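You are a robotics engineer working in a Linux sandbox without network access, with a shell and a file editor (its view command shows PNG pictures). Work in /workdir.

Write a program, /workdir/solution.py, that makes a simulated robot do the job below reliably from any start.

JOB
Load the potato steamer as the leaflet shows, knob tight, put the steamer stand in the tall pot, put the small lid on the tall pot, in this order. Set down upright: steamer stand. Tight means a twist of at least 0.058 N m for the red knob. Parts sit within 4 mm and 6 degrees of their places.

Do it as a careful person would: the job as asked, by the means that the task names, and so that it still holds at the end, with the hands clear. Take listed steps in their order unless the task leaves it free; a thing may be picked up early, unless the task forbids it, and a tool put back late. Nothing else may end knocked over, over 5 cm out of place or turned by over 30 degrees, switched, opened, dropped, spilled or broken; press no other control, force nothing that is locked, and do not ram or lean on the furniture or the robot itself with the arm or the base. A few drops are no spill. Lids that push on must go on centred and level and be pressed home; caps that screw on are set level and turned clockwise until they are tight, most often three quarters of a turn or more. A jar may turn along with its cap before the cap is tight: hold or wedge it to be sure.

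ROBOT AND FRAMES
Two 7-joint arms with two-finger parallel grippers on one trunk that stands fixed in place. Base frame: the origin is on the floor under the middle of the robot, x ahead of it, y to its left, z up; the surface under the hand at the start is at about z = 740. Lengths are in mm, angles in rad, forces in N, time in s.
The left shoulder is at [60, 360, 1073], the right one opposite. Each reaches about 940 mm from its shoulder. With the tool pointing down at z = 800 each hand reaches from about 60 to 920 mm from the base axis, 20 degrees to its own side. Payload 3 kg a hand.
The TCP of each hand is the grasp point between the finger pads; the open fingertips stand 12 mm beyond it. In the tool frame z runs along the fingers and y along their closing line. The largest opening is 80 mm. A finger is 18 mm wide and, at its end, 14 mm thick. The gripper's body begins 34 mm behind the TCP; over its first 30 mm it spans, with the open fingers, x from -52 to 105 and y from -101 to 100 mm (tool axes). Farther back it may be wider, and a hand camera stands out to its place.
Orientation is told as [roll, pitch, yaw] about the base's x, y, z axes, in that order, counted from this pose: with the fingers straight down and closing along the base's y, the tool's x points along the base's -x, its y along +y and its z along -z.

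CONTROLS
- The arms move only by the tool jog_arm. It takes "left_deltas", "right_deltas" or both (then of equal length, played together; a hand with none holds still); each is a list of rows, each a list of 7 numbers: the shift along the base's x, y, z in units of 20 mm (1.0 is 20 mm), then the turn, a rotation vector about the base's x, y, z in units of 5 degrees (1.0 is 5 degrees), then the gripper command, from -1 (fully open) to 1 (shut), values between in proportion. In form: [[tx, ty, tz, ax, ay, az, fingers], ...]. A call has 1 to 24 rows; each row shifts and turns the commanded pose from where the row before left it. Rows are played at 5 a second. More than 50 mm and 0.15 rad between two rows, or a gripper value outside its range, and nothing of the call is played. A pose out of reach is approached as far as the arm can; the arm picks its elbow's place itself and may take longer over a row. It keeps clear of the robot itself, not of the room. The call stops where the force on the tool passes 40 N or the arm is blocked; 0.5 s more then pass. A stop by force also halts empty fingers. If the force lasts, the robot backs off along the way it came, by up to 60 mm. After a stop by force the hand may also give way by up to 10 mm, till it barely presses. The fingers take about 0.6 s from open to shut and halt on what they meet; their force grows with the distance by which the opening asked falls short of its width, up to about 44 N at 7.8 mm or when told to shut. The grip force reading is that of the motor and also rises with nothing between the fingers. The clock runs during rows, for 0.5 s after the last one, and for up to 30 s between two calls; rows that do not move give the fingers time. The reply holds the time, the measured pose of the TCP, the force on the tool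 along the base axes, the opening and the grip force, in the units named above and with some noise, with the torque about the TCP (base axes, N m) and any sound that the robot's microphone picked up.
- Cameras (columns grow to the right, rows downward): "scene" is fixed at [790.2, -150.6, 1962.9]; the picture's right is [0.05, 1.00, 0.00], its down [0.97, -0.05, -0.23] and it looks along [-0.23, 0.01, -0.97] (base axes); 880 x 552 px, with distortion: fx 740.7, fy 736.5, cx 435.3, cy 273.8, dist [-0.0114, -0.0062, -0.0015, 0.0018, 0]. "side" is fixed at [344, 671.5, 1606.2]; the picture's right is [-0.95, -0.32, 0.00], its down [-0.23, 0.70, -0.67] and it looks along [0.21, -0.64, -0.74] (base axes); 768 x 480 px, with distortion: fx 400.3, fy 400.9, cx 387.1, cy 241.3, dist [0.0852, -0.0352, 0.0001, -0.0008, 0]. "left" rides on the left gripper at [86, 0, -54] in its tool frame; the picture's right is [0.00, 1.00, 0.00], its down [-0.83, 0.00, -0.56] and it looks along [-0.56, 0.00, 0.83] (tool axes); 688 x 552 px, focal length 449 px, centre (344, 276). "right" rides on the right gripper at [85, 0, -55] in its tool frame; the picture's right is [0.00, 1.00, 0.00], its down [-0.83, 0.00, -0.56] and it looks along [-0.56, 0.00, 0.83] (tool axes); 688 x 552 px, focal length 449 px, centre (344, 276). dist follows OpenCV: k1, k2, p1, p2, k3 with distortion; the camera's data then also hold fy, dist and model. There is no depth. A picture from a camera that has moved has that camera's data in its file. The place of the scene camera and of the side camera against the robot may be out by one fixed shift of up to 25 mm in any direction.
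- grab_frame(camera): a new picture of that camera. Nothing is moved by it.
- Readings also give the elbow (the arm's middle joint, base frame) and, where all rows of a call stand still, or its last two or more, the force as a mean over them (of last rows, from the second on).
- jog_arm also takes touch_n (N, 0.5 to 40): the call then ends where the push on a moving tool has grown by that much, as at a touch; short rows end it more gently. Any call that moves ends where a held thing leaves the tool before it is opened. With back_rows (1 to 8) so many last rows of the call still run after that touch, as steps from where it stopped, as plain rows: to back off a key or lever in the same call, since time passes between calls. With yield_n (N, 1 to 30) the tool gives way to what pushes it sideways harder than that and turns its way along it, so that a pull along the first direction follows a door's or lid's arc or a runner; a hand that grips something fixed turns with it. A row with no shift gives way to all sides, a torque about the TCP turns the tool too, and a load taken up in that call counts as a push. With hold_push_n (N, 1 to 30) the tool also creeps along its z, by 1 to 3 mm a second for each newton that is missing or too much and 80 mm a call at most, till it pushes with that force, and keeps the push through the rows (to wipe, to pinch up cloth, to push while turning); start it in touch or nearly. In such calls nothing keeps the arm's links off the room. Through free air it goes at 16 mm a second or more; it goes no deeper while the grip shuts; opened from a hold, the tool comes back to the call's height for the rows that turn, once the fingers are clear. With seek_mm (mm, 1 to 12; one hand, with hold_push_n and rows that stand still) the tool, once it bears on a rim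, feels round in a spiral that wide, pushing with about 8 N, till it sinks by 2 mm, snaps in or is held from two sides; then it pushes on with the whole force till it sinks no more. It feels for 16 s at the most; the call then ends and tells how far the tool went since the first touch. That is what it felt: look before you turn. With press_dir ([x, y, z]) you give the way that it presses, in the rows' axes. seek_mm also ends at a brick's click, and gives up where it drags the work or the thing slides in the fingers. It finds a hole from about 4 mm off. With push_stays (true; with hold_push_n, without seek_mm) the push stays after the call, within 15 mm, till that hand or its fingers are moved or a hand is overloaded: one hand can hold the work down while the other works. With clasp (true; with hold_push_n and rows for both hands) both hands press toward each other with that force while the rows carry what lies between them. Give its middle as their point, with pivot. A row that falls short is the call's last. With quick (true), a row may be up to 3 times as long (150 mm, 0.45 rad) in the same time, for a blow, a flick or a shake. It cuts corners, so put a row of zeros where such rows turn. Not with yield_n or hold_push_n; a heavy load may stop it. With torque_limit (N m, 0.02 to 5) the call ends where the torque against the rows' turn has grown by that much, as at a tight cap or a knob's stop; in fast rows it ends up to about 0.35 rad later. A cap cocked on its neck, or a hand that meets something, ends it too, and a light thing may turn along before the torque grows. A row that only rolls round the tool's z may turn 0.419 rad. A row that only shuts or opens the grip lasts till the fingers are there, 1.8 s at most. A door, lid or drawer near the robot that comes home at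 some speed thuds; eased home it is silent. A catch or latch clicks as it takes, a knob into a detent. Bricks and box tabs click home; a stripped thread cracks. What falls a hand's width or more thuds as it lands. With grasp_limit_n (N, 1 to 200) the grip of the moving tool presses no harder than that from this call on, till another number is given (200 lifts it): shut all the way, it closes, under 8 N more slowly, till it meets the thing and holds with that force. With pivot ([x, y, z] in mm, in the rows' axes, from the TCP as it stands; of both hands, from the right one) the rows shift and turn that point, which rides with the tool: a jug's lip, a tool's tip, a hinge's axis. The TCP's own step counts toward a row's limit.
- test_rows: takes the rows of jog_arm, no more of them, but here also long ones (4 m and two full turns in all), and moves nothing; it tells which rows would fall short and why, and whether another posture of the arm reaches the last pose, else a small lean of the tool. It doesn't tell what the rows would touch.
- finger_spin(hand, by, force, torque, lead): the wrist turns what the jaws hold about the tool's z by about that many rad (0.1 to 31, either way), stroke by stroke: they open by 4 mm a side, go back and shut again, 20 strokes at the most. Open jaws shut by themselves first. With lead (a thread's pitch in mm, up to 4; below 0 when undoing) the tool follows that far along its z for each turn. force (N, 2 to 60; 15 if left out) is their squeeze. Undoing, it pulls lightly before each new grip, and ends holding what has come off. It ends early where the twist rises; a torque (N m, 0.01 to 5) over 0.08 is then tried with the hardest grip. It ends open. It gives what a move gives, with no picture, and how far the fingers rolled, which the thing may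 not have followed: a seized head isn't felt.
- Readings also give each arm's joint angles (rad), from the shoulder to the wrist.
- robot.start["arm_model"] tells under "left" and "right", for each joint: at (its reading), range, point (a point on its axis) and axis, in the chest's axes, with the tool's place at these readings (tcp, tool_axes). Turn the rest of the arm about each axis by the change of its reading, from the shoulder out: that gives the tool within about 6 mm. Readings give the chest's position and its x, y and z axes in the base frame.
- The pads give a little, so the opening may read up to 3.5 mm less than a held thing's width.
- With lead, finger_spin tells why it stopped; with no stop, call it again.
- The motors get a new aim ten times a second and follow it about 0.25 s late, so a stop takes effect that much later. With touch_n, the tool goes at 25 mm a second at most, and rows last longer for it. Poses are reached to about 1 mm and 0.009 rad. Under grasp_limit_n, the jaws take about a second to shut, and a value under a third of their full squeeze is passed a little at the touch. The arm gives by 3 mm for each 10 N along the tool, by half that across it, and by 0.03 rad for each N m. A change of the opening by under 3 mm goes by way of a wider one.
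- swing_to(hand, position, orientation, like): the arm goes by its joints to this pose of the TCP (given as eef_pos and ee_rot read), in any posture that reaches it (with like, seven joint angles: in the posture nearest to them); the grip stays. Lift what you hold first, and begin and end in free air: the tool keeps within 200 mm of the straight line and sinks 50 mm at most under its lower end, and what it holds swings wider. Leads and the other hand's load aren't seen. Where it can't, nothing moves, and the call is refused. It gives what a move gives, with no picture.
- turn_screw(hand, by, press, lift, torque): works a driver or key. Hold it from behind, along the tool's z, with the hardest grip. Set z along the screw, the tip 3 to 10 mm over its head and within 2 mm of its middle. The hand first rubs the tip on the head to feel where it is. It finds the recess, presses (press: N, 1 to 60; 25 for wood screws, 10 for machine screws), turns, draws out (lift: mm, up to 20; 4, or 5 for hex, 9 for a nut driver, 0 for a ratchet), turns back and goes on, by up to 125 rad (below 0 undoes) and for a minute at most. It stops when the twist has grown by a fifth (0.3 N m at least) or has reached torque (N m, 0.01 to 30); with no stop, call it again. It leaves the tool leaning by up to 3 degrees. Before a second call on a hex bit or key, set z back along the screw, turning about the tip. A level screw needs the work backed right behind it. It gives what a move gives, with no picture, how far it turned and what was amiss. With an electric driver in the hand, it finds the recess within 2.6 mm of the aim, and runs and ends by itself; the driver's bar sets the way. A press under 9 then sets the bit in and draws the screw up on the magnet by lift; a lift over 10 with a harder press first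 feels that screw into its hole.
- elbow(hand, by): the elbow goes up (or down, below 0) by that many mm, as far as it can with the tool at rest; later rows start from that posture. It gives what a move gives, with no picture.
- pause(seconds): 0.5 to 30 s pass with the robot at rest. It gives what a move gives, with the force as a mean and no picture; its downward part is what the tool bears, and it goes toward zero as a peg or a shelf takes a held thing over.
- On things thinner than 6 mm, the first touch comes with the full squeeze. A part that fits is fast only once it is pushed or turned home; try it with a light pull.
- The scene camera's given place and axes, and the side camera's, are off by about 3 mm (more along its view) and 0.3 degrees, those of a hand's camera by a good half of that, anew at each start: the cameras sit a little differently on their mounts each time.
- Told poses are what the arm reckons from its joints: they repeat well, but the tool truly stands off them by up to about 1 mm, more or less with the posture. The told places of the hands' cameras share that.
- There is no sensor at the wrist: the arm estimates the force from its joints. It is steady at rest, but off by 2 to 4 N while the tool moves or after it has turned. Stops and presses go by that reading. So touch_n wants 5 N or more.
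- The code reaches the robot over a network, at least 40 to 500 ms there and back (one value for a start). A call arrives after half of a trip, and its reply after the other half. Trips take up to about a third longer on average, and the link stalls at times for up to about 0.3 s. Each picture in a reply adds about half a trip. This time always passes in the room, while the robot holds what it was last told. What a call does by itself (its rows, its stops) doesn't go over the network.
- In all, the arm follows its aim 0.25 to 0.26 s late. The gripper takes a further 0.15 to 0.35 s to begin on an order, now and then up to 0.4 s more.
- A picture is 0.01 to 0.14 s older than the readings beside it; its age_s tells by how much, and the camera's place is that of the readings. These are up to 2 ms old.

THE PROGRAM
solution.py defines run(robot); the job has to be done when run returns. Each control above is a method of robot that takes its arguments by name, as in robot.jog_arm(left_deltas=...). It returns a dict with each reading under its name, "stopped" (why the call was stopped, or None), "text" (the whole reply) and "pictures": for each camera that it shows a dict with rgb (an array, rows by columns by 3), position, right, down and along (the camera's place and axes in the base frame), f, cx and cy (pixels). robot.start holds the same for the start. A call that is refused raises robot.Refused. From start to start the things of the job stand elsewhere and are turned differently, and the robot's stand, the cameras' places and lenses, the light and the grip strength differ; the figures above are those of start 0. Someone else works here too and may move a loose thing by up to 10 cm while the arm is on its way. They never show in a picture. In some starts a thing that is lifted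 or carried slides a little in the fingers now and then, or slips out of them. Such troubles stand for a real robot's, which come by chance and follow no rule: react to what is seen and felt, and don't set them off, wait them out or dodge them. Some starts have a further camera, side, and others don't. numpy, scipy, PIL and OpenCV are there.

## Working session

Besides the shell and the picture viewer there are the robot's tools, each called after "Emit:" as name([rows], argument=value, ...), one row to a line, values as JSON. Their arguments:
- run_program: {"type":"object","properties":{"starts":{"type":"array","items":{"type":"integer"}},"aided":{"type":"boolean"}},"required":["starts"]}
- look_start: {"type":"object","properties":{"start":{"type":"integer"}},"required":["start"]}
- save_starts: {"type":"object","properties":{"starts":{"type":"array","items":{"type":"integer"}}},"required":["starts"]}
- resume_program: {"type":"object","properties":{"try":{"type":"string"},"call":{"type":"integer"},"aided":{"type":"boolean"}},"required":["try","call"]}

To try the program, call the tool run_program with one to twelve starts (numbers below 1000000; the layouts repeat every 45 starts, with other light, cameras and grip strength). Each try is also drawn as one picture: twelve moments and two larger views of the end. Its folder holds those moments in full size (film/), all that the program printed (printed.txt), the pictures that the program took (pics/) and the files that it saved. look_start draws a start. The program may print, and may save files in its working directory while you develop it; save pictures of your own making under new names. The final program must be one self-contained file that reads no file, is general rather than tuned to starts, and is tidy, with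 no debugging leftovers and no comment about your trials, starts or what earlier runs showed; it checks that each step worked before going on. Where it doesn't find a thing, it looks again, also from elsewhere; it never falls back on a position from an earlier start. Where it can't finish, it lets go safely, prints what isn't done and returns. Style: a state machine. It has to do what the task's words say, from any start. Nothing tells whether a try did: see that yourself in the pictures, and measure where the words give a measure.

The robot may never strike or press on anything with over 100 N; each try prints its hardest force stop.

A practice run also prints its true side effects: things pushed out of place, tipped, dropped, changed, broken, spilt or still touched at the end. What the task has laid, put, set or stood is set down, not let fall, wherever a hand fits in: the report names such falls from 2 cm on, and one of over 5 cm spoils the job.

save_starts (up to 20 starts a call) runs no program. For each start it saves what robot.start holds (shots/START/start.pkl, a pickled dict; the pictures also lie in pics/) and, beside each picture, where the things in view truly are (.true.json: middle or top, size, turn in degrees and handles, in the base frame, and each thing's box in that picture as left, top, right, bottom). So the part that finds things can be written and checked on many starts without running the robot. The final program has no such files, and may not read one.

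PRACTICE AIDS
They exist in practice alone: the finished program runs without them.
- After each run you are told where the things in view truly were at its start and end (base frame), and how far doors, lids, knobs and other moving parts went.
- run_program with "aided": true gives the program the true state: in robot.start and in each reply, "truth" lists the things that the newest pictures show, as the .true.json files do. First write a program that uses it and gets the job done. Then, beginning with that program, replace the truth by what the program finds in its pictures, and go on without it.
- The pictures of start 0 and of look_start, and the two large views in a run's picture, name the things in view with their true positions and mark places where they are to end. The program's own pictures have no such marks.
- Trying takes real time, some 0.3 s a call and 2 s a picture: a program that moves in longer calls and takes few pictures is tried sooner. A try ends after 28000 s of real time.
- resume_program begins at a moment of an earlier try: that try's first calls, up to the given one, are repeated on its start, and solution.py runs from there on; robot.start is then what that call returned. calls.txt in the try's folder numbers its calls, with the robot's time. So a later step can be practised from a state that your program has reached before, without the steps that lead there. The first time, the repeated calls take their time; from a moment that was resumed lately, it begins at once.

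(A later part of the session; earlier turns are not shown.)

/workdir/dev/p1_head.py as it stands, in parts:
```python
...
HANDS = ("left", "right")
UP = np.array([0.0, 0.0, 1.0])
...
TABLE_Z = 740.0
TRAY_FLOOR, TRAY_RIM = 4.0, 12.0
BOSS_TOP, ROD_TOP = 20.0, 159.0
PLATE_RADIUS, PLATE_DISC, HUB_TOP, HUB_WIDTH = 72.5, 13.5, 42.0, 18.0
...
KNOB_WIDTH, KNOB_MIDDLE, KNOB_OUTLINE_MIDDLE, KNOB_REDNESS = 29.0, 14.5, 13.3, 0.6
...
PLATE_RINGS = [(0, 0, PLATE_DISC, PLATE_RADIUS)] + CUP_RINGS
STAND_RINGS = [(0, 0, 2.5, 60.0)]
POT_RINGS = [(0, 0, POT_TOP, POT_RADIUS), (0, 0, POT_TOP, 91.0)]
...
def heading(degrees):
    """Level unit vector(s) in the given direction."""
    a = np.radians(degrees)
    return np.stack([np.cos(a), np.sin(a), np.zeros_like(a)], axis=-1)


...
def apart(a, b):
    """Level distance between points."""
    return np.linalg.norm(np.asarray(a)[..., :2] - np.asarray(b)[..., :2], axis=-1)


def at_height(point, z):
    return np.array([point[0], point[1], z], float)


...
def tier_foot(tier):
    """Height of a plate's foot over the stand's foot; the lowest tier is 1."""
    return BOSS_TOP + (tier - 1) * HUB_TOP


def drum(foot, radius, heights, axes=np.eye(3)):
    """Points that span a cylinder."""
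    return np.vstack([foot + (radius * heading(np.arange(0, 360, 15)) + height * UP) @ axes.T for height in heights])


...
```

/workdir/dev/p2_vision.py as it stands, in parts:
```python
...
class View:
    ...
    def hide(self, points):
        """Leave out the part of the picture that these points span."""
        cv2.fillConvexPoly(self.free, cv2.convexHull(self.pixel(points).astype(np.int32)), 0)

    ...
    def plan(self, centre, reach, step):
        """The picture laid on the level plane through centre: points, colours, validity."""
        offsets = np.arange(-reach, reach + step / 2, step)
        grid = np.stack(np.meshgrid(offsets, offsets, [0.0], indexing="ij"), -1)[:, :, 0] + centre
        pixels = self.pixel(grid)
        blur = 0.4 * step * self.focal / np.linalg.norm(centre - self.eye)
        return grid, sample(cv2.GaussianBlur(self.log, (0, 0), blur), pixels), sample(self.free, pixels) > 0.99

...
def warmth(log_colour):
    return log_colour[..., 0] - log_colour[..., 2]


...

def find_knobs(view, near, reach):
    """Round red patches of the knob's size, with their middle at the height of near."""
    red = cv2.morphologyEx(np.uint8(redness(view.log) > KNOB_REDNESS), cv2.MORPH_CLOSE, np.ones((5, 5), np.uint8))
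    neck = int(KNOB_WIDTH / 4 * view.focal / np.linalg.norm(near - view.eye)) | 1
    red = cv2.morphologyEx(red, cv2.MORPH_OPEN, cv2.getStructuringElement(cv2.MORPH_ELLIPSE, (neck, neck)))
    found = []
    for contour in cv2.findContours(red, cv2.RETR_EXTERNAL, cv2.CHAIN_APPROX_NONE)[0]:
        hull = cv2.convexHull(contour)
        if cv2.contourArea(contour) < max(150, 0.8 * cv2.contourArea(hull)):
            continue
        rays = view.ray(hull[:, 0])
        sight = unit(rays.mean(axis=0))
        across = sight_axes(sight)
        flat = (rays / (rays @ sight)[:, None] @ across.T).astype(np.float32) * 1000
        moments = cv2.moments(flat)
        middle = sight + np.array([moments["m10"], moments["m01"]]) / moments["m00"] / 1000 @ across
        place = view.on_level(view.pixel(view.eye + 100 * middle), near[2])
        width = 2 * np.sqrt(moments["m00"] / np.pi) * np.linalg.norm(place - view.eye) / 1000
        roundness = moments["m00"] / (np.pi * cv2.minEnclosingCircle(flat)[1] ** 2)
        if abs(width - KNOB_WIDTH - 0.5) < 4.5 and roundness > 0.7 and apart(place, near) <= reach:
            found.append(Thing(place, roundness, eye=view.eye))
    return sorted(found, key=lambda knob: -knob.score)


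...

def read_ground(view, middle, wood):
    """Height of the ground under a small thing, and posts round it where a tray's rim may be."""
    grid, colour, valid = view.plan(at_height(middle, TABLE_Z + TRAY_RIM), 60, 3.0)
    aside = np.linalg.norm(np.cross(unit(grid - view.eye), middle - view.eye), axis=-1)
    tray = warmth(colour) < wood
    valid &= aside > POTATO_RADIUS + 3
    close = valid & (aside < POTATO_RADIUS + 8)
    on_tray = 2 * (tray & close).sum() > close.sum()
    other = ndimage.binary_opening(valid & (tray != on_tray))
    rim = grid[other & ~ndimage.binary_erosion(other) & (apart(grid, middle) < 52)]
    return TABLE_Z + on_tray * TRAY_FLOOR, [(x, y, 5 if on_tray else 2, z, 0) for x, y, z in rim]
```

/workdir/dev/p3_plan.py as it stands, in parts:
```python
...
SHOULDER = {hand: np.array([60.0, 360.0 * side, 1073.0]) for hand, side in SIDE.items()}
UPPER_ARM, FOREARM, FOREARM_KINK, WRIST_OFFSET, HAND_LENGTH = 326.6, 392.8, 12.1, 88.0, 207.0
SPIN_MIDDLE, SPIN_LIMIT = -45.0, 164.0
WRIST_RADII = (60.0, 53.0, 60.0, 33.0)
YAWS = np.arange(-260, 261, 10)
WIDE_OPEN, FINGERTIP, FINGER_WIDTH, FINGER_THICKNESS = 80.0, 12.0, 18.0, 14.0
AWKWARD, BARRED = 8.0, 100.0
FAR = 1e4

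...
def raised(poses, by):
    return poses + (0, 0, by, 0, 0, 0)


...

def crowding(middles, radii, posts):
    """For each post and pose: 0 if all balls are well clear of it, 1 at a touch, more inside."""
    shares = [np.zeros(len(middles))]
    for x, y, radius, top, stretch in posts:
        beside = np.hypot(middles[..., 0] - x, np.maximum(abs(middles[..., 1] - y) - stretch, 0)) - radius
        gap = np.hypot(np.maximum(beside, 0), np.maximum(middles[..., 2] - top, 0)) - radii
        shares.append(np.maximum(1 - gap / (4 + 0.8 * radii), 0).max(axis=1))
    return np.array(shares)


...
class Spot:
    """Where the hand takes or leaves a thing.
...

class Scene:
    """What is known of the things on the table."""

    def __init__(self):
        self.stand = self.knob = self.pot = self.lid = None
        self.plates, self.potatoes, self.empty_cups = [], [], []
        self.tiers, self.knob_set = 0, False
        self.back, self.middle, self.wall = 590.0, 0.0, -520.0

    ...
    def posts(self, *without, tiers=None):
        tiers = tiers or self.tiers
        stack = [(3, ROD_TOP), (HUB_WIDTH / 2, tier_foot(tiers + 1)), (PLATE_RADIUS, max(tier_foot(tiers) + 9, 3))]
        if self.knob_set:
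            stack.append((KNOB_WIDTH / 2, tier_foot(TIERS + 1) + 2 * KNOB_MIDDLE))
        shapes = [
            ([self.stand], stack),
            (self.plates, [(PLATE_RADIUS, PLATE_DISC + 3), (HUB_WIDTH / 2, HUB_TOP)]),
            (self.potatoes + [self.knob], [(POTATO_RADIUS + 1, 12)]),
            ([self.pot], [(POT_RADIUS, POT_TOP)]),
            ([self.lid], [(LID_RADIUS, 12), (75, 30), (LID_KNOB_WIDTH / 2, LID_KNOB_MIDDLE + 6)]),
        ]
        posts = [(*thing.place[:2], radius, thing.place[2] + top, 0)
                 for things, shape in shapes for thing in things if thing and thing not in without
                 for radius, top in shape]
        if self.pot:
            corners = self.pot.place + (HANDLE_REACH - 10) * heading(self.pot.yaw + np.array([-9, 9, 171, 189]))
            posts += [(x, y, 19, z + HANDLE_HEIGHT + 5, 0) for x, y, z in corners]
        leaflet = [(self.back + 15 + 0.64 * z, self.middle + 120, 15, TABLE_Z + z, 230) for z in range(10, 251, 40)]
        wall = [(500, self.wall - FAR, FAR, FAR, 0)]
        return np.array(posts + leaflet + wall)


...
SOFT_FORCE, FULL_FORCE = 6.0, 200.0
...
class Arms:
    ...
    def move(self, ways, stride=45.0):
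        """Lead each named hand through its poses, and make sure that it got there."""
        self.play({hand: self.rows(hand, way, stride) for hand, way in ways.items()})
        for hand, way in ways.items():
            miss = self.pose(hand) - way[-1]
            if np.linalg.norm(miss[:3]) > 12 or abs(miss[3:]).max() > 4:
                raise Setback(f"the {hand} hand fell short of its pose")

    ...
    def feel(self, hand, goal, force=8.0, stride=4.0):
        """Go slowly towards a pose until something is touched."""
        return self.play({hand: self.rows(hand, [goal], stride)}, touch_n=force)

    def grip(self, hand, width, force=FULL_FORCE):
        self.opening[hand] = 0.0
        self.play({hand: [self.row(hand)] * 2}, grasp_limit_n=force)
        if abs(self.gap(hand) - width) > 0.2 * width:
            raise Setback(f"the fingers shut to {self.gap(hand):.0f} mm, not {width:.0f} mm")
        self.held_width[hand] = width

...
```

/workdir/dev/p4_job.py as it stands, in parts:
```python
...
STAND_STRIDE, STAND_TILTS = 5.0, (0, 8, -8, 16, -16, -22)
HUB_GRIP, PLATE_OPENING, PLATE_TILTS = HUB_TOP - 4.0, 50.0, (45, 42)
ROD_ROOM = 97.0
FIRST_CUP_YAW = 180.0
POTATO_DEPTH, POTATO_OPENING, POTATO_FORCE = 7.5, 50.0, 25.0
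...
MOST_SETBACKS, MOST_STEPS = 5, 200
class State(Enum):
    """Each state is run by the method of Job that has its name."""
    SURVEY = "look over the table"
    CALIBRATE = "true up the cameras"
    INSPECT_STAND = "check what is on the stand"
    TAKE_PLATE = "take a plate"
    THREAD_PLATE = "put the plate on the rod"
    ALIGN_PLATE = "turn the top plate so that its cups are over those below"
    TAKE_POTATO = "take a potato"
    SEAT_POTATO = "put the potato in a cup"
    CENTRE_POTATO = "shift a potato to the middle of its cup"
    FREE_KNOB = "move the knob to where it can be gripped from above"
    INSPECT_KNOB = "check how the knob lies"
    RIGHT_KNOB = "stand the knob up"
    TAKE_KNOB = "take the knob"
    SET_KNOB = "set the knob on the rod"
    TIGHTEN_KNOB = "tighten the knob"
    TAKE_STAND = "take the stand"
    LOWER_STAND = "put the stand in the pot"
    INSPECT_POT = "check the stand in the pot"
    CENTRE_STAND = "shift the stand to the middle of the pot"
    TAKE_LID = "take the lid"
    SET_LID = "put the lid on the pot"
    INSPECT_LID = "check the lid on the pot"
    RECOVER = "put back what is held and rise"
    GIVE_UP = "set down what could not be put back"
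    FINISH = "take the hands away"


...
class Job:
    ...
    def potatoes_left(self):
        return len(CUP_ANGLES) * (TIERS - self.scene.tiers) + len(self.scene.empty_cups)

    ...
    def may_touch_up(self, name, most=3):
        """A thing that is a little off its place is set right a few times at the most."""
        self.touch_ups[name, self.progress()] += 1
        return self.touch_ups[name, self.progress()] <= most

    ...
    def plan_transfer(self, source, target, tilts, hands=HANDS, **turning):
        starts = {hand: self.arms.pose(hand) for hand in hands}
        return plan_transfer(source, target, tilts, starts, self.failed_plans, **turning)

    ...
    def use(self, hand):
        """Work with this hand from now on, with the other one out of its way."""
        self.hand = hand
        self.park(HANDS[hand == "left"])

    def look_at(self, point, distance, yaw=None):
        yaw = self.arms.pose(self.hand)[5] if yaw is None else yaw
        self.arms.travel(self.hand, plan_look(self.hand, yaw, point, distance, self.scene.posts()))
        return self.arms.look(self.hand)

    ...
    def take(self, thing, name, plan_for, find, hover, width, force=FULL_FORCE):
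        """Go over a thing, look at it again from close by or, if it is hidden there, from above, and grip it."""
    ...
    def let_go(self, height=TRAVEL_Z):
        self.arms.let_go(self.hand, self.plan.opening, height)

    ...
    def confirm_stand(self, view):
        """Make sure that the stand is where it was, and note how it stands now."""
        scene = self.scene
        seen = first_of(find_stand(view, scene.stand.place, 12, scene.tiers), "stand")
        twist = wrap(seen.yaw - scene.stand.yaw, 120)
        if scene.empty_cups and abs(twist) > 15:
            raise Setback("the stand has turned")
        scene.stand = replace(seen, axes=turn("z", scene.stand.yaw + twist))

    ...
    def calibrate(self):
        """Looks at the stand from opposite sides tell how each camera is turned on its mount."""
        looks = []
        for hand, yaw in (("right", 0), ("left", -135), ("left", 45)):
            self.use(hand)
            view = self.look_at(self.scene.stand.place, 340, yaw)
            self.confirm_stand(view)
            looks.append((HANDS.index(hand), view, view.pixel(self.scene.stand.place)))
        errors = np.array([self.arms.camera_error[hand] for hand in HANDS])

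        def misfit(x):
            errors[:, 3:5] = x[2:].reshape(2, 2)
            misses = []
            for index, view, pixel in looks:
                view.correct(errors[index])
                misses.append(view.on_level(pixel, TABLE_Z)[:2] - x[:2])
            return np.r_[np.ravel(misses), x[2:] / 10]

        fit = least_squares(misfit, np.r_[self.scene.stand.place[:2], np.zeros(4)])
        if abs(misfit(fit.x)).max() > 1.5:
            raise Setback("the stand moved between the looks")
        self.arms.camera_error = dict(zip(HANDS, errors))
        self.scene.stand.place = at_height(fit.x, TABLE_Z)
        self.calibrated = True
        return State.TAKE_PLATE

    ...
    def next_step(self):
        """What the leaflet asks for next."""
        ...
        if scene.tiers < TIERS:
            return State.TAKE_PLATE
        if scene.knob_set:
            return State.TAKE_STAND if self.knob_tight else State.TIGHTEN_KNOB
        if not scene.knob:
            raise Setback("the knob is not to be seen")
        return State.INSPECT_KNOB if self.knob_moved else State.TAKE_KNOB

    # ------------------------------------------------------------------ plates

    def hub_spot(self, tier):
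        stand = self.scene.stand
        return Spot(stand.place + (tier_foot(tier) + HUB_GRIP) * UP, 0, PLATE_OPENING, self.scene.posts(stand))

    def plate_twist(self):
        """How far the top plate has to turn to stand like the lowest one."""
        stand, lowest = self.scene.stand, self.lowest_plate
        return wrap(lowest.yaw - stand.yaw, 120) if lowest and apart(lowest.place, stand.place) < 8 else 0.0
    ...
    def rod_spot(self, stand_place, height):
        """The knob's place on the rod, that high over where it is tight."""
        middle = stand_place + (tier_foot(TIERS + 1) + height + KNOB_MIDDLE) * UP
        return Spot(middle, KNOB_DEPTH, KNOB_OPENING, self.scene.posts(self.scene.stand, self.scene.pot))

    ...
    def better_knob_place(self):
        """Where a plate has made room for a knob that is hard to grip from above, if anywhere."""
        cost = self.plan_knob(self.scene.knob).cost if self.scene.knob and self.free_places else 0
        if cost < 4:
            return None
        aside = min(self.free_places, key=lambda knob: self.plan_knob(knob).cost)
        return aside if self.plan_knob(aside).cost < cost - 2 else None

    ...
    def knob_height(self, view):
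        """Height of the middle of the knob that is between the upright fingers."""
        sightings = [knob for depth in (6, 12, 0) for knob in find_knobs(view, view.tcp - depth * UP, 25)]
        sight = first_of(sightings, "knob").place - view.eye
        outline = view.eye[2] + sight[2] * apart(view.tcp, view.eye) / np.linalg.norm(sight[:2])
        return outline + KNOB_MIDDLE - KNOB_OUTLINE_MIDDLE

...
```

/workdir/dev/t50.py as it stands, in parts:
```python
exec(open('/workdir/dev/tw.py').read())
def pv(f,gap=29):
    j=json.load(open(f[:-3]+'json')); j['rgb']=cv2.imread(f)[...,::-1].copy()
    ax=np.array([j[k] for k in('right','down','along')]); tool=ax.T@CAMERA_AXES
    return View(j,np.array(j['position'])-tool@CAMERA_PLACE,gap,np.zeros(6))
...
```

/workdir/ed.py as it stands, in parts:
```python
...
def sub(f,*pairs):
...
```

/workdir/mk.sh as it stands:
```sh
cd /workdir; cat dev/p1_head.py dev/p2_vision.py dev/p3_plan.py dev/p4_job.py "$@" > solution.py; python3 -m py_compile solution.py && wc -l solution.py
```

View /workdir/v/a.png

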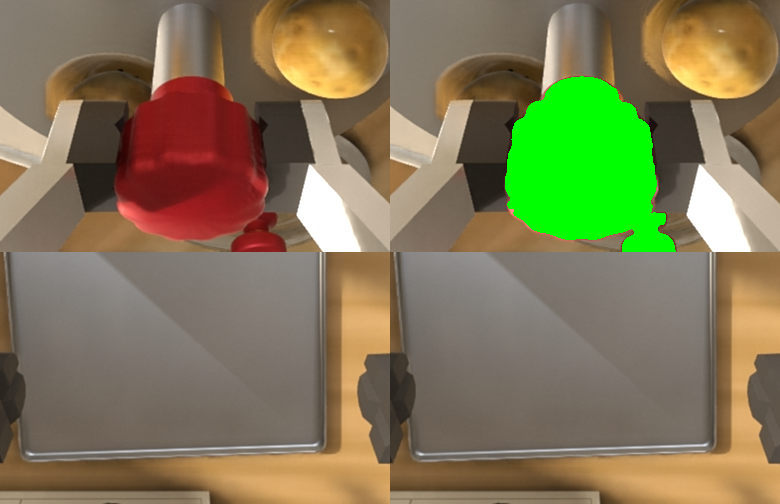

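```bash
cd /workdir && mkdir -p bak041 && cp dev/p*.py bak041/ && python3 - <<'E'
from ed import *
sub('p1_head.py',
"BOSS_TOP, ROD_TOP = 20.0, 159.0","FOOT_RADIUS, BOSS_TOP, ROD_TOP, ROD_WIDTH = 60.0, 20.0, 159.0, 6.0",
"STAND_RINGS = [(0, 0, 2.5, 60.0)]","STAND_RINGS = [(0, 0, 2.5, FOOT_RADIUS)]")
sub('p2_vision.py',
'''def find_knobs(view, near, reach):
    """Round red patches of the knob's size, with their middle at the height of near."""
''','''def find_knobs(view, near, reach, waist=KNOB_WIDTH / 4):
    """Round red patches of the knob's size, with their middle at the height of near. A waist parts two patches."""
''',
"neck = int(KNOB_WIDTH / 4 * view.focal","neck = int(waist * view.focal",
'''def read_ground(view, middle, wood):''','''def covered_ground(view, near, reach, wood):
    """Points of the table at which something other than its wood shows."""
    grid, colour, valid = view.plan(at_height(near, TABLE_Z), reach, 4.0)
    return grid[ndimage.binary_opening(valid & (warmth(colour) < wood), iterations=2)]


def read_ground(view, middle, wood):''')
sub('p3_plan.py',
"stack = [(3, ROD_TOP), (HUB_WIDTH / 2, tier_foot(tiers + 1)), (PLATE_RADIUS, max(tier_foot(tiers) + 9, 3))]",
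"""stack = [(ROD_WIDTH / 2, ROD_TOP), (HUB_WIDTH / 2, tier_foot(tiers + 1)),
                 (PLATE_RADIUS, max(tier_foot(tiers) + 9, 3))]""",
"SPIN_MIDDLE, SPIN_LIMIT = -45.0, 164.0\n","SPIN_MIDDLE, SPIN_LIMIT = -45.0, 164.0\nUPRIGHT_REACH, LEANING_REACH = 765.0, 825.0\n",
'''def crowding(middles''','''def overreach(places):
    """By how much a stand is too far off for one of the hands to turn its knob, or for the right one to lift it."""
    left, right = (apart(places, SHOULDER[hand]) for hand in HANDS)
    return np.maximum(np.minimum(left, right) - UPRIGHT_REACH, right - LEANING_REACH)


def crowding(middles''',
'''class Scene:''','''def plan_nearer_place(place, posts, covered):
    """A free place for the stand, as far within reach as is of use, with a free way to it; else its own."""
    radii = np.r_[np.maximum(posts[:, 2], HAND_ROOM) + PLATE_RADIUS, np.full(len(covered), FOOT_RADIUS)]
    middles = np.vstack([posts[:, :2], covered[:, :2]])

    def room(point):
        return (apart(point, middles) - radii).min()

    places = place + np.multiply.outer(np.arange(15, 121, 7.5), heading(np.arange(100, 261, 10))).reshape(-1, 3)
    free = [other for other in places if room(other) > 8 and room((place + other) / 2) > min(room(place), 0)]
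    return min([place, *free], key=lambda other: max(overreach(other), -35) + apart(other, place) / 5)


class Scene:''',
"AWKWARD, BARRED = 8.0, 100.0\n","HAND_ROOM = 52.0\nAWKWARD, BARRED = 8.0, 100.0\n")
sub('p4_job.py',
'''    TAKE_PLATE = "take a plate"\n''','''    DRAW_STAND = "bring the stand within reach"\n    TAKE_PLATE = "take a plate"\n''',
"ROD_ROOM = 97.0\n","ROD_ROOM, ROD_OPENING = 97.0, 26.0\n",
'''        self.calibrated = True
        return State.TAKE_PLATE''','''        self.calibrated = True
        return self.next_step()''',
'''        scene = self.scene
        if self.better_knob_place():''','''        scene = self.scene
        if overreach(scene.stand.place) > 0 and scene.knob_set == self.knob_tight:
            if self.may_touch_up("reach", 1 if self.potatoes_left() else MOST_SETBACKS):
                return State.DRAW_STAND
        if self.better_knob_place():''',
'''    # ------------------------------------------------------------------ plates
''','''    def handle_spot(self, stand_place):
        """Where the stand can be lifted: by its knob, or else by the free end of its rod."""
        scene = self.scene
        if self.knob_tight:
            return self.rod_spot(stand_place, -3)
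        floor = stand_place[2] + tier_foot(scene.tiers + 1) + 1.5
        return Spot(stand_place + (ROD_TOP - 15) * UP, 3, ROD_OPENING, scene.posts(scene.stand), floor=floor)

    def draw_stand(self):
        """Once there is room, lift a stand that is too far off just clear of the table, and set it down nearer."""
        def plan_for(stand):
            tilts = (*STAND_TILTS, -30, -38)
            return self.plan_transfer(self.handle_spot(stand.place), self.handle_spot(goal), tilts, period=1000)

        scene, place = self.scene, self.scene.stand.place
        self.use("left" if place[1] > 0 else "right")
        view = self.look_at(place - (90, 0, 0), 380, 0)
        view.hide(drum(place, PLATE_RADIUS, (0, tier_foot(scene.tiers + 1) - BOSS_TOP)))
        covered = covered_ground(view, place, 200, self.wood[self.hand])
        goal = plan_nearer_place(place, scene.posts(scene.stand), covered)
        if overreach(goal) > (0 if self.potatoes_left() else overreach(place)) - 5:
            return self.next_step()
        width = KNOB_WIDTH if self.knob_tight else ROD_WIDTH
        self.take(scene.stand, "stand", plan_for, partial(find_stand, tiers=scene.tiers), 80, width, SOFT_FORCE)
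        self.arms.grip(self.hand, width)
        self.arms.move({self.hand: [raised(self.plan.take, 8), raised(self.plan.leave, 8)]}, 2)
        self.arms.feel(self.hand, raised(self.plan.leave, -2), 10, 2)
        self.let_go()
        if self.lowest_plate:
            self.lowest_plate.place = self.lowest_plate.place + goal - scene.stand.place
        scene.stand.place = goal
        return State.INSPECT_STAND

    # ------------------------------------------------------------------ plates
''',
'''        sightings = [knob for depth in (6, 12, 0) for knob in find_knobs(view, view.tcp - depth * UP, 25)]
''','''        sightings = [knob for share, depth in product((0.25, 0.5), (6, 12, 0))
                     for knob in find_knobs(view, view.tcp - depth * UP, 25, share * KNOB_WIDTH)]
''')
E
cat > dev/t51.py <<'E'
__name__='x';exec(open('/workdir/dev/t50.py').read())
fs=sorted(glob.glob('/workdir/runs/040_start36/pics/*.png'))[72:77]
for f in fs:
    v=pv(f); t=time.time(); print(f,Job.knob_height(None,v),time.time()-t)
E
python3 dev/t51.py; sh mk.sh dev/p9_debug.py
```

```text
/workdir/runs/040_start36/pics/461_left.png 900.0079616483303 0.2191166877746582
/workdir/runs/040_start36/pics/464_left.png 899.9210242328663 0.22766971588134766
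/workdir/runs/040_start36/pics/467_left.png 899.876057940072 0.24514508247375488
/workdir/runs/040_start36/pics/470_left.png 900.4486360809033 0.24523448944091797
/workdir/runs/040_start36/pics/473_left.png 900.1592204446351 0.24110102653503418
1935 solution.py
```

Emit:
run_program(starts=[40,41,86], aided=true)

```text
start 40: the program ran to its end; ended at 1218 s after 575 calls; force stops 0; side effects: none; picture: runs/043_start40/film.png
truly, at the start (base frame, mm): steamer stand middle [773.0, 55.0, 819.0], turned -5.0 degrees; steaming plate middle [547.0, 400.0, 765.0], turned -86.0 degrees; scrubbed potato middle [586.0, -192.0, 758.0], turned 176.0 degrees; scrubbed potato middle [454.0, -180.0, 754.0], turned -95.0 degrees; scrubbed potato middle [657.0, -10.0, 754.0], turned 107.0 degrees; steaming plate middle [557.0, 230.0, 765.0], turned -86.0 degrees; scrubbed potato middle [504.0, 104.0, 754.0], turned -172.0 degrees; scrubbed potato middle [526.0, 6.0, 754.0], turned 61.0 degrees; scrubbed potato middle [670.0, -160.0, 754.0], turned -145.0 degrees; steaming plate middle [708.0, 386.0, 765.0], turned -85.0 degrees; scrubbed potato middle [573.0, -85.0, 758.0], turned 37.0 degrees; scrubbed potato middle [731.0, -373.0, 754.0], turned -46.0 degrees; scrubbed potato middle [611.0, 90.0, 754.0], turned -56.0 degrees; red knob middle [744.0, 281.0, 757.0], turned -23.0 degrees; tall pot middle [531.0, -416.0, 824.0], turned -172.0 degrees; small lid middle [843.0, -180.0, 771.0], turned -44.0 degrees
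truly, at the end (base frame, mm): steamer stand middle [531.0, -418.0, 823.0], turned -47.0 degrees; steaming plate middle [530.0, -418.0, 869.0], turned -66.0 degrees; scrubbed potato middle [496.0, -392.0, 823.0], turned 178.0 degrees; scrubbed potato middle [572.0, -400.0, 864.0], turned -126.0 degrees; scrubbed potato middle [570.0, -403.0, 781.0], turned -1.0 degrees; steaming plate middle [531.0, -418.0, 785.0], turned -68.0 degrees; scrubbed potato middle [526.0, -462.0, 823.0], turned 30.0 degrees; scrubbed potato middle [498.0, -393.0, 864.0], turned 93.0 degrees; scrubbed potato middle [569.0, -400.0, 823.0], turned 67.0 degrees; steaming plate middle [531.0, -418.0, 827.0], turned 173.0 degrees; scrubbed potato middle [524.0, -460.0, 781.0], turned -51.0 degrees; scrubbed potato middle [525.0, -459.0, 864.0], turned -143.0 degrees; scrubbed potato middle [497.0, -391.0, 781.0], turned -93.0 degrees; red knob middle [531.0, -418.0, 903.0], turned 84.0 degrees; tall pot middle [531.0, -416.0, 824.0], turned -172.0 degrees; small lid middle [531.0, -417.0, 932.0], turned 37.0 degrees
Could not bring the stand within reach: the stand is not where it was expected.
The knob is tight, with a twist of about 0.22 N m.
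The steamer is loaded and in the pot, and the lid is on.

start 41: the program ran to its end; ended at 1172 s after 574 calls; force stops 0; side effects: none; picture: runs/043_start41/film.png
truly, at the start (base frame, mm): steamer stand middle [805.0, 71.0, 819.0], turned -112.0 degrees; steaming plate middle [671.0, 426.0, 765.0], turned -88.0 degrees; scrubbed potato middle [650.0, 114.0, 754.0], turned -139.0 degrees; scrubbed potato middle [584.0, 67.0, 754.0], turned 167.0 degrees; scrubbed potato middle [642.0, 9.0, 754.0], turned 52.0 degrees; steaming plate middle [677.0, 256.0, 765.0], turned -88.0 degrees; scrubbed potato middle [572.0, -257.0, 754.0], turned 21.0 degrees; scrubbed potato middle [646.0, -95.0, 758.0], turned 84.0 degrees; scrubbed potato middle [604.0, -168.0, 758.0], turned 74.0 degrees; steaming plate middle [830.0, 432.0, 765.0], turned -88.0 degrees; scrubbed potato middle [698.0, -162.0, 758.0], turned -113.0 degrees; scrubbed potato middle [656.0, -238.0, 754.0], turned 40.0 degrees; scrubbed potato middle [576.0, 0.0, 754.0], turned 58.0 degrees; red knob middle [881.0, 254.0, 757.0], turned 124.0 degrees; tall pot middle [768.0, -410.0, 824.0], turned 70.0 degrees; small lid middle [870.0, -140.0, 771.0], turned -90.0 degrees
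truly, at the end (base frame, mm): steamer stand middle [768.0, -410.0, 823.0], turned -120.0 degrees; steaming plate middle [767.0, -410.0, 827.0], turned -157.0 degrees; scrubbed potato middle [725.0, -404.0, 781.0], turned -176.0 degrees; scrubbed potato middle [783.0, -449.0, 781.0], turned 35.0 degrees; scrubbed potato middle [792.0, -377.0, 780.0], turned 100.0 degrees; steaming plate middle [768.0, -410.0, 785.0], turned -37.0 degrees; scrubbed potato middle [725.0, -408.0, 864.0], turned 122.0 degrees; scrubbed potato middle [724.0, -405.0, 823.0], turned 74.0 degrees; scrubbed potato middle [783.0, -450.0, 823.0], turned 15.0 degrees; steaming plate middle [767.0, -410.0, 869.0], turned -155.0 degrees; scrubbed potato middle [791.0, -375.0, 864.0], turned 149.0 degrees; scrubbed potato middle [786.0, -449.0, 864.0], turned 101.0 degrees; scrubbed potato middle [793.0, -375.0, 823.0], turned 58.0 degrees; red knob middle [768.0, -410.0, 903.0], turned 46.0 degrees; tall pot middle [768.0, -410.0, 824.0], turned 70.0 degrees; small lid middle [767.0, -411.0, 932.0], turned -90.0 degrees
The knob is tight, with a twist of about 0.22 N m.
Could not put the lid on the pot: the pot is not where it was expected.
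The steamer is loaded and in the pot, and the lid is on.

start 86: the program ran to its end; ended at 1155 s after 540 calls; force stops 0; side effects: none; picture: runs/043_start86/film.png
truly, at the start (base frame, mm): steamer stand middle [805.0, 71.0, 819.0], turned -112.0 degrees; steaming plate middle [671.0, 425.0, 765.0], turned -88.0 degrees; scrubbed potato middle [650.0, 114.0, 754.0], turned -139.0 degrees; scrubbed potato middle [584.0, 67.0, 754.0], turned 167.0 degrees; scrubbed potato middle [642.0, 9.0, 754.0], turned 52.0 degrees; steaming plate middle [677.0, 256.0, 765.0], turned -88.0 degrees; scrubbed potato middle [572.0, -257.0, 754.0], turned 21.0 degrees; scrubbed potato middle [646.0, -95.0, 758.0], turned 84.0 degrees; scrubbed potato middle [604.0, -168.0, 758.0], turned 73.0 degrees; steaming plate middle [831.0, 431.0, 765.0], turned -88.0 degrees; scrubbed potato middle [698.0, -163.0, 758.0], turned -113.0 degrees; scrubbed potato middle [656.0, -238.0, 754.0], turned 40.0 degrees; scrubbed potato middle [576.0, 0.0, 754.0], turned 58.0 degrees; red knob middle [881.0, 253.0, 757.0], turned 124.0 degrees; tall pot middle [768.0, -410.0, 824.0], turned 70.0 degrees; small lid middle [870.0, -140.0, 771.0], turned -90.0 degrees
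truly, at the end (base frame, mm): steamer stand middle [767.0, -411.0, 823.0], turned -143.0 degrees; steaming plate middle [767.0, -410.0, 827.0], turned 176.0 degrees; scrubbed potato middle [730.0, -387.0, 781.0], turned 159.0 degrees; scrubbed potato middle [763.0, -455.0, 781.0], turned 16.0 degrees; scrubbed potato middle [806.0, -392.0, 781.0], turned 74.0 degrees; steaming plate middle [767.0, -410.0, 785.0], turned -63.0 degrees; scrubbed potato middle [765.0, -453.0, 822.0], turned -136.0 degrees; scrubbed potato middle [729.0, -386.0, 823.0], turned 50.0 degrees; scrubbed potato middle [733.0, -384.0, 864.0], turned 151.0 degrees; steaming plate middle [766.0, -410.0, 869.0], turned 55.0 degrees; scrubbed potato middle [764.0, -451.0, 864.0], turned 145.0 degrees; scrubbed potato middle [804.0, -390.0, 864.0], turned 138.0 degrees; scrubbed potato middle [805.0, -391.0, 823.0], turned 39.0 degrees; red knob middle [767.0, -411.0, 903.0], turned 33.0 degrees; tall pot middle [768.0, -410.0, 824.0], turned 70.0 degrees; small lid middle [768.0, -410.0, 932.0], turned -150.0 degrees
Could not take a plate: the fingers met something beside the plate.
The knob is tight, with a twist of about 0.21 N m.
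The steamer is loaded and in the pot, and the lid is on.
```

```bash
cd /workdir; echo 40; grep -n "DRAW_STAND\|!!" runs/043_start40/log.txt; grep -B12 -m1 '!!' runs/043_start40/log.txt | cut -c1-200; echo 41;  grep -n "DRAW_STAND\|!!" runs/043_start41/log.txt; grep -B8 -m1 '!!' runs/043_start41/log.txt | cut -c1-220; echo 86; grep -n "DRAW_STAND\|!!" runs/043_start86/log.txt; grep -B8 -m1 '!!' runs/043_start86/log.txt | cut -c1-220
```

```text
40
34:  69.8 == DRAW_STAND (0, 9, False, False)
43:  82.0 !! the stand is not where it was expected
105: 172.7 == DRAW_STAND (1, 9, False, False)
156: 247.9 == DRAW_STAND (1, 8, False, False)
  68.6    move l 33 [774.6  98.6 991.2  -0.1  30.1  90.3] F [-1.5, 3.3, -0.2] 0.1 gap 80.0 0.0 [16 39 -2 76 36 61 88]  
  69.8 look 10 left
  69.8    find_bare_stand [773.9  52.9 740.4] [(array([772.9,  52.5, 740.3]), 0.9, np.float64(-0.0), np.float64(0.0), 'err', array([-0.1, -2.5]))]
  69.8 == DRAW_STAND (0, 9, False, False)
  73.9    move l 14 [ 626.8   52.2 1028.6   -0.1    9.8    0.1] F [0.2, 0.8, 0.8] -0.13 gap 80.0 0.0 [23 24  5 90  3 74 27]  
  75.2 look 11 left
  77.4    move l 4 [772.1  52.4 967.9   0.   -7.6  -0.2] F [-1.8, 0.9, 0.3] -0.13 gap 25.7 0.0 [23 44  1 70 -5 59 26]  
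  78.8 look 12 left
  78.8    find_bare_stand [773.4  53.  740. ] []
  80.8    move l 4 [ 717.9   53.3 1075.7    0.1   -0.1   -0.3] F [0.8, 1.2, 0.4] -0.05 gap 25.7 0.1 [23 34  3 69 -2 77 26]  
  82.0 look 13 left
  82.0    find_bare_stand [773.4  53.  740. ] []
  82.0 !! the stand is not where it was expected
41
39:  84.4 == DRAW_STAND (0, 9, False, False)
68: 124.6 == DRAW_STAND (1, 9, False, False)
117: 189.8 == DRAW_STAND (1, 8, False, False)
160: 257.3 == DRAW_STAND (1, 7, False, False)
648:1044.9 !! the pot is not where it was expected
1031.2    feel r 18 [ 863.5 -141.3  824.5   -0.4  -19.9   10.4] F [1.9, -1.9, 1.4] 0.07 gap 62.4 0.1 [16 63  0 63 -4 35  8]  
1032.9    feel r 5 [ 864.2 -141.9  801.7    0.1  -20.1   10.2] F [-1.5, -0.3, 0.3] -0.07 gap 62.4 0.0 [15 66  0 61 -3 34  7]  
1034.9    grip r 2 [ 864.1 -141.9  801.5    0.3  -19.7   10.1] F [-2.0, -1.2, -0.9] 0.09 gap 40.9 32.7 [15 66  0 60 -3 34  7]  
1034.9    plan Plan(cost=np.float64(1.078187681290971), hand='right', take=array([ 864.1, -141.8,  801.4,    0. ,  -20. ,   10. ]), leave=array([ 764.3, -409.5,  961.8,    0. ,  -20. ,  -60. ]), opening=62)
1034.9 == SET_LID (3, 0, True, True)
1042.3    move r 30 [ 764.9 -410.4 1062.2   -0.1  -20.4  -60. ] F [-2.5, -0.5, -5.4] 0.01 gap 40.9 32.8 [ 19  25 -23  92 -10  55  64]  
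1044.9 look 89 right
1044.9    find_pot [ 764.8 -410.4  739.9] []
1044.9 !! the pot is not where it was expected
86
39:  85.6 == DRAW_STAND (0, 9, False, False)
68: 126.6 == DRAW_STAND (1, 9, False, False)
117: 196.1 == DRAW_STAND (1, 8, False, False)
155: 267.1 == DRAW_STAND (1, 7, False, False)
213: 375.7 !! the fingers met something beside the plate
 364.6    move r 22 [ 389.7 -345.6 1299.1    0.     0.4   -0. ] F [2.6, 0.9, -0.5] -0.05 gap 50.4 0.0 [ 27 -39 -15 120  -9  99  14]  
 368.4    move l 15 [669.9 424.6 954.9  -0.3  45.1 -60.5] F [0.7, 0.6, -1.2] 0.02 gap 49.9 0.1 [  2  34   4  89 -37  88 -43]  
 369.4    move l 1 [669.7 425.1 923.6   0.4  44.9 -59.3] F [-1.1, 2.4, 0.1] -0.04 gap 49.9 0.1 [  2  36   3  90 -37  85 -40]  
 370.7 look 36 left
 370.7    find_plates [669.8 424.5 745.2] [(array([670.5, 426. , 743.4]), 0.65, np.float64(2.2), np.float64(0.1), 'err', array([-0.5,  1. ]))]
 372.1    move l 1 [670.6 426.  921.2   0.4  44.9 -59.9] F [1.3, -0.3, -0.1] 0.2 gap 49.9 0.0 [  2  36   3  90 -37  85 -41]  
 373.9    move l 5 [670.4 425.9 802.8  -0.2  45.3 -60.2] F [-0.3, -0.8, 0.5] -0.08 gap 49.9 0.1 [  2  49   2  88 -39  77 -35]  
 375.7    feel l 5 [671.3 425.9 790.9  -0.3  45.  -60.3] F [0.5, -1.9, 1.5] 0.0 gap 49.9 0.0 [  2  50   2  87 -39  76 -35] stopped in row 5 (left hand): the force on the tool changed by as much as was asked; the commande
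 375.7 !! the fingers met something beside the plate
```

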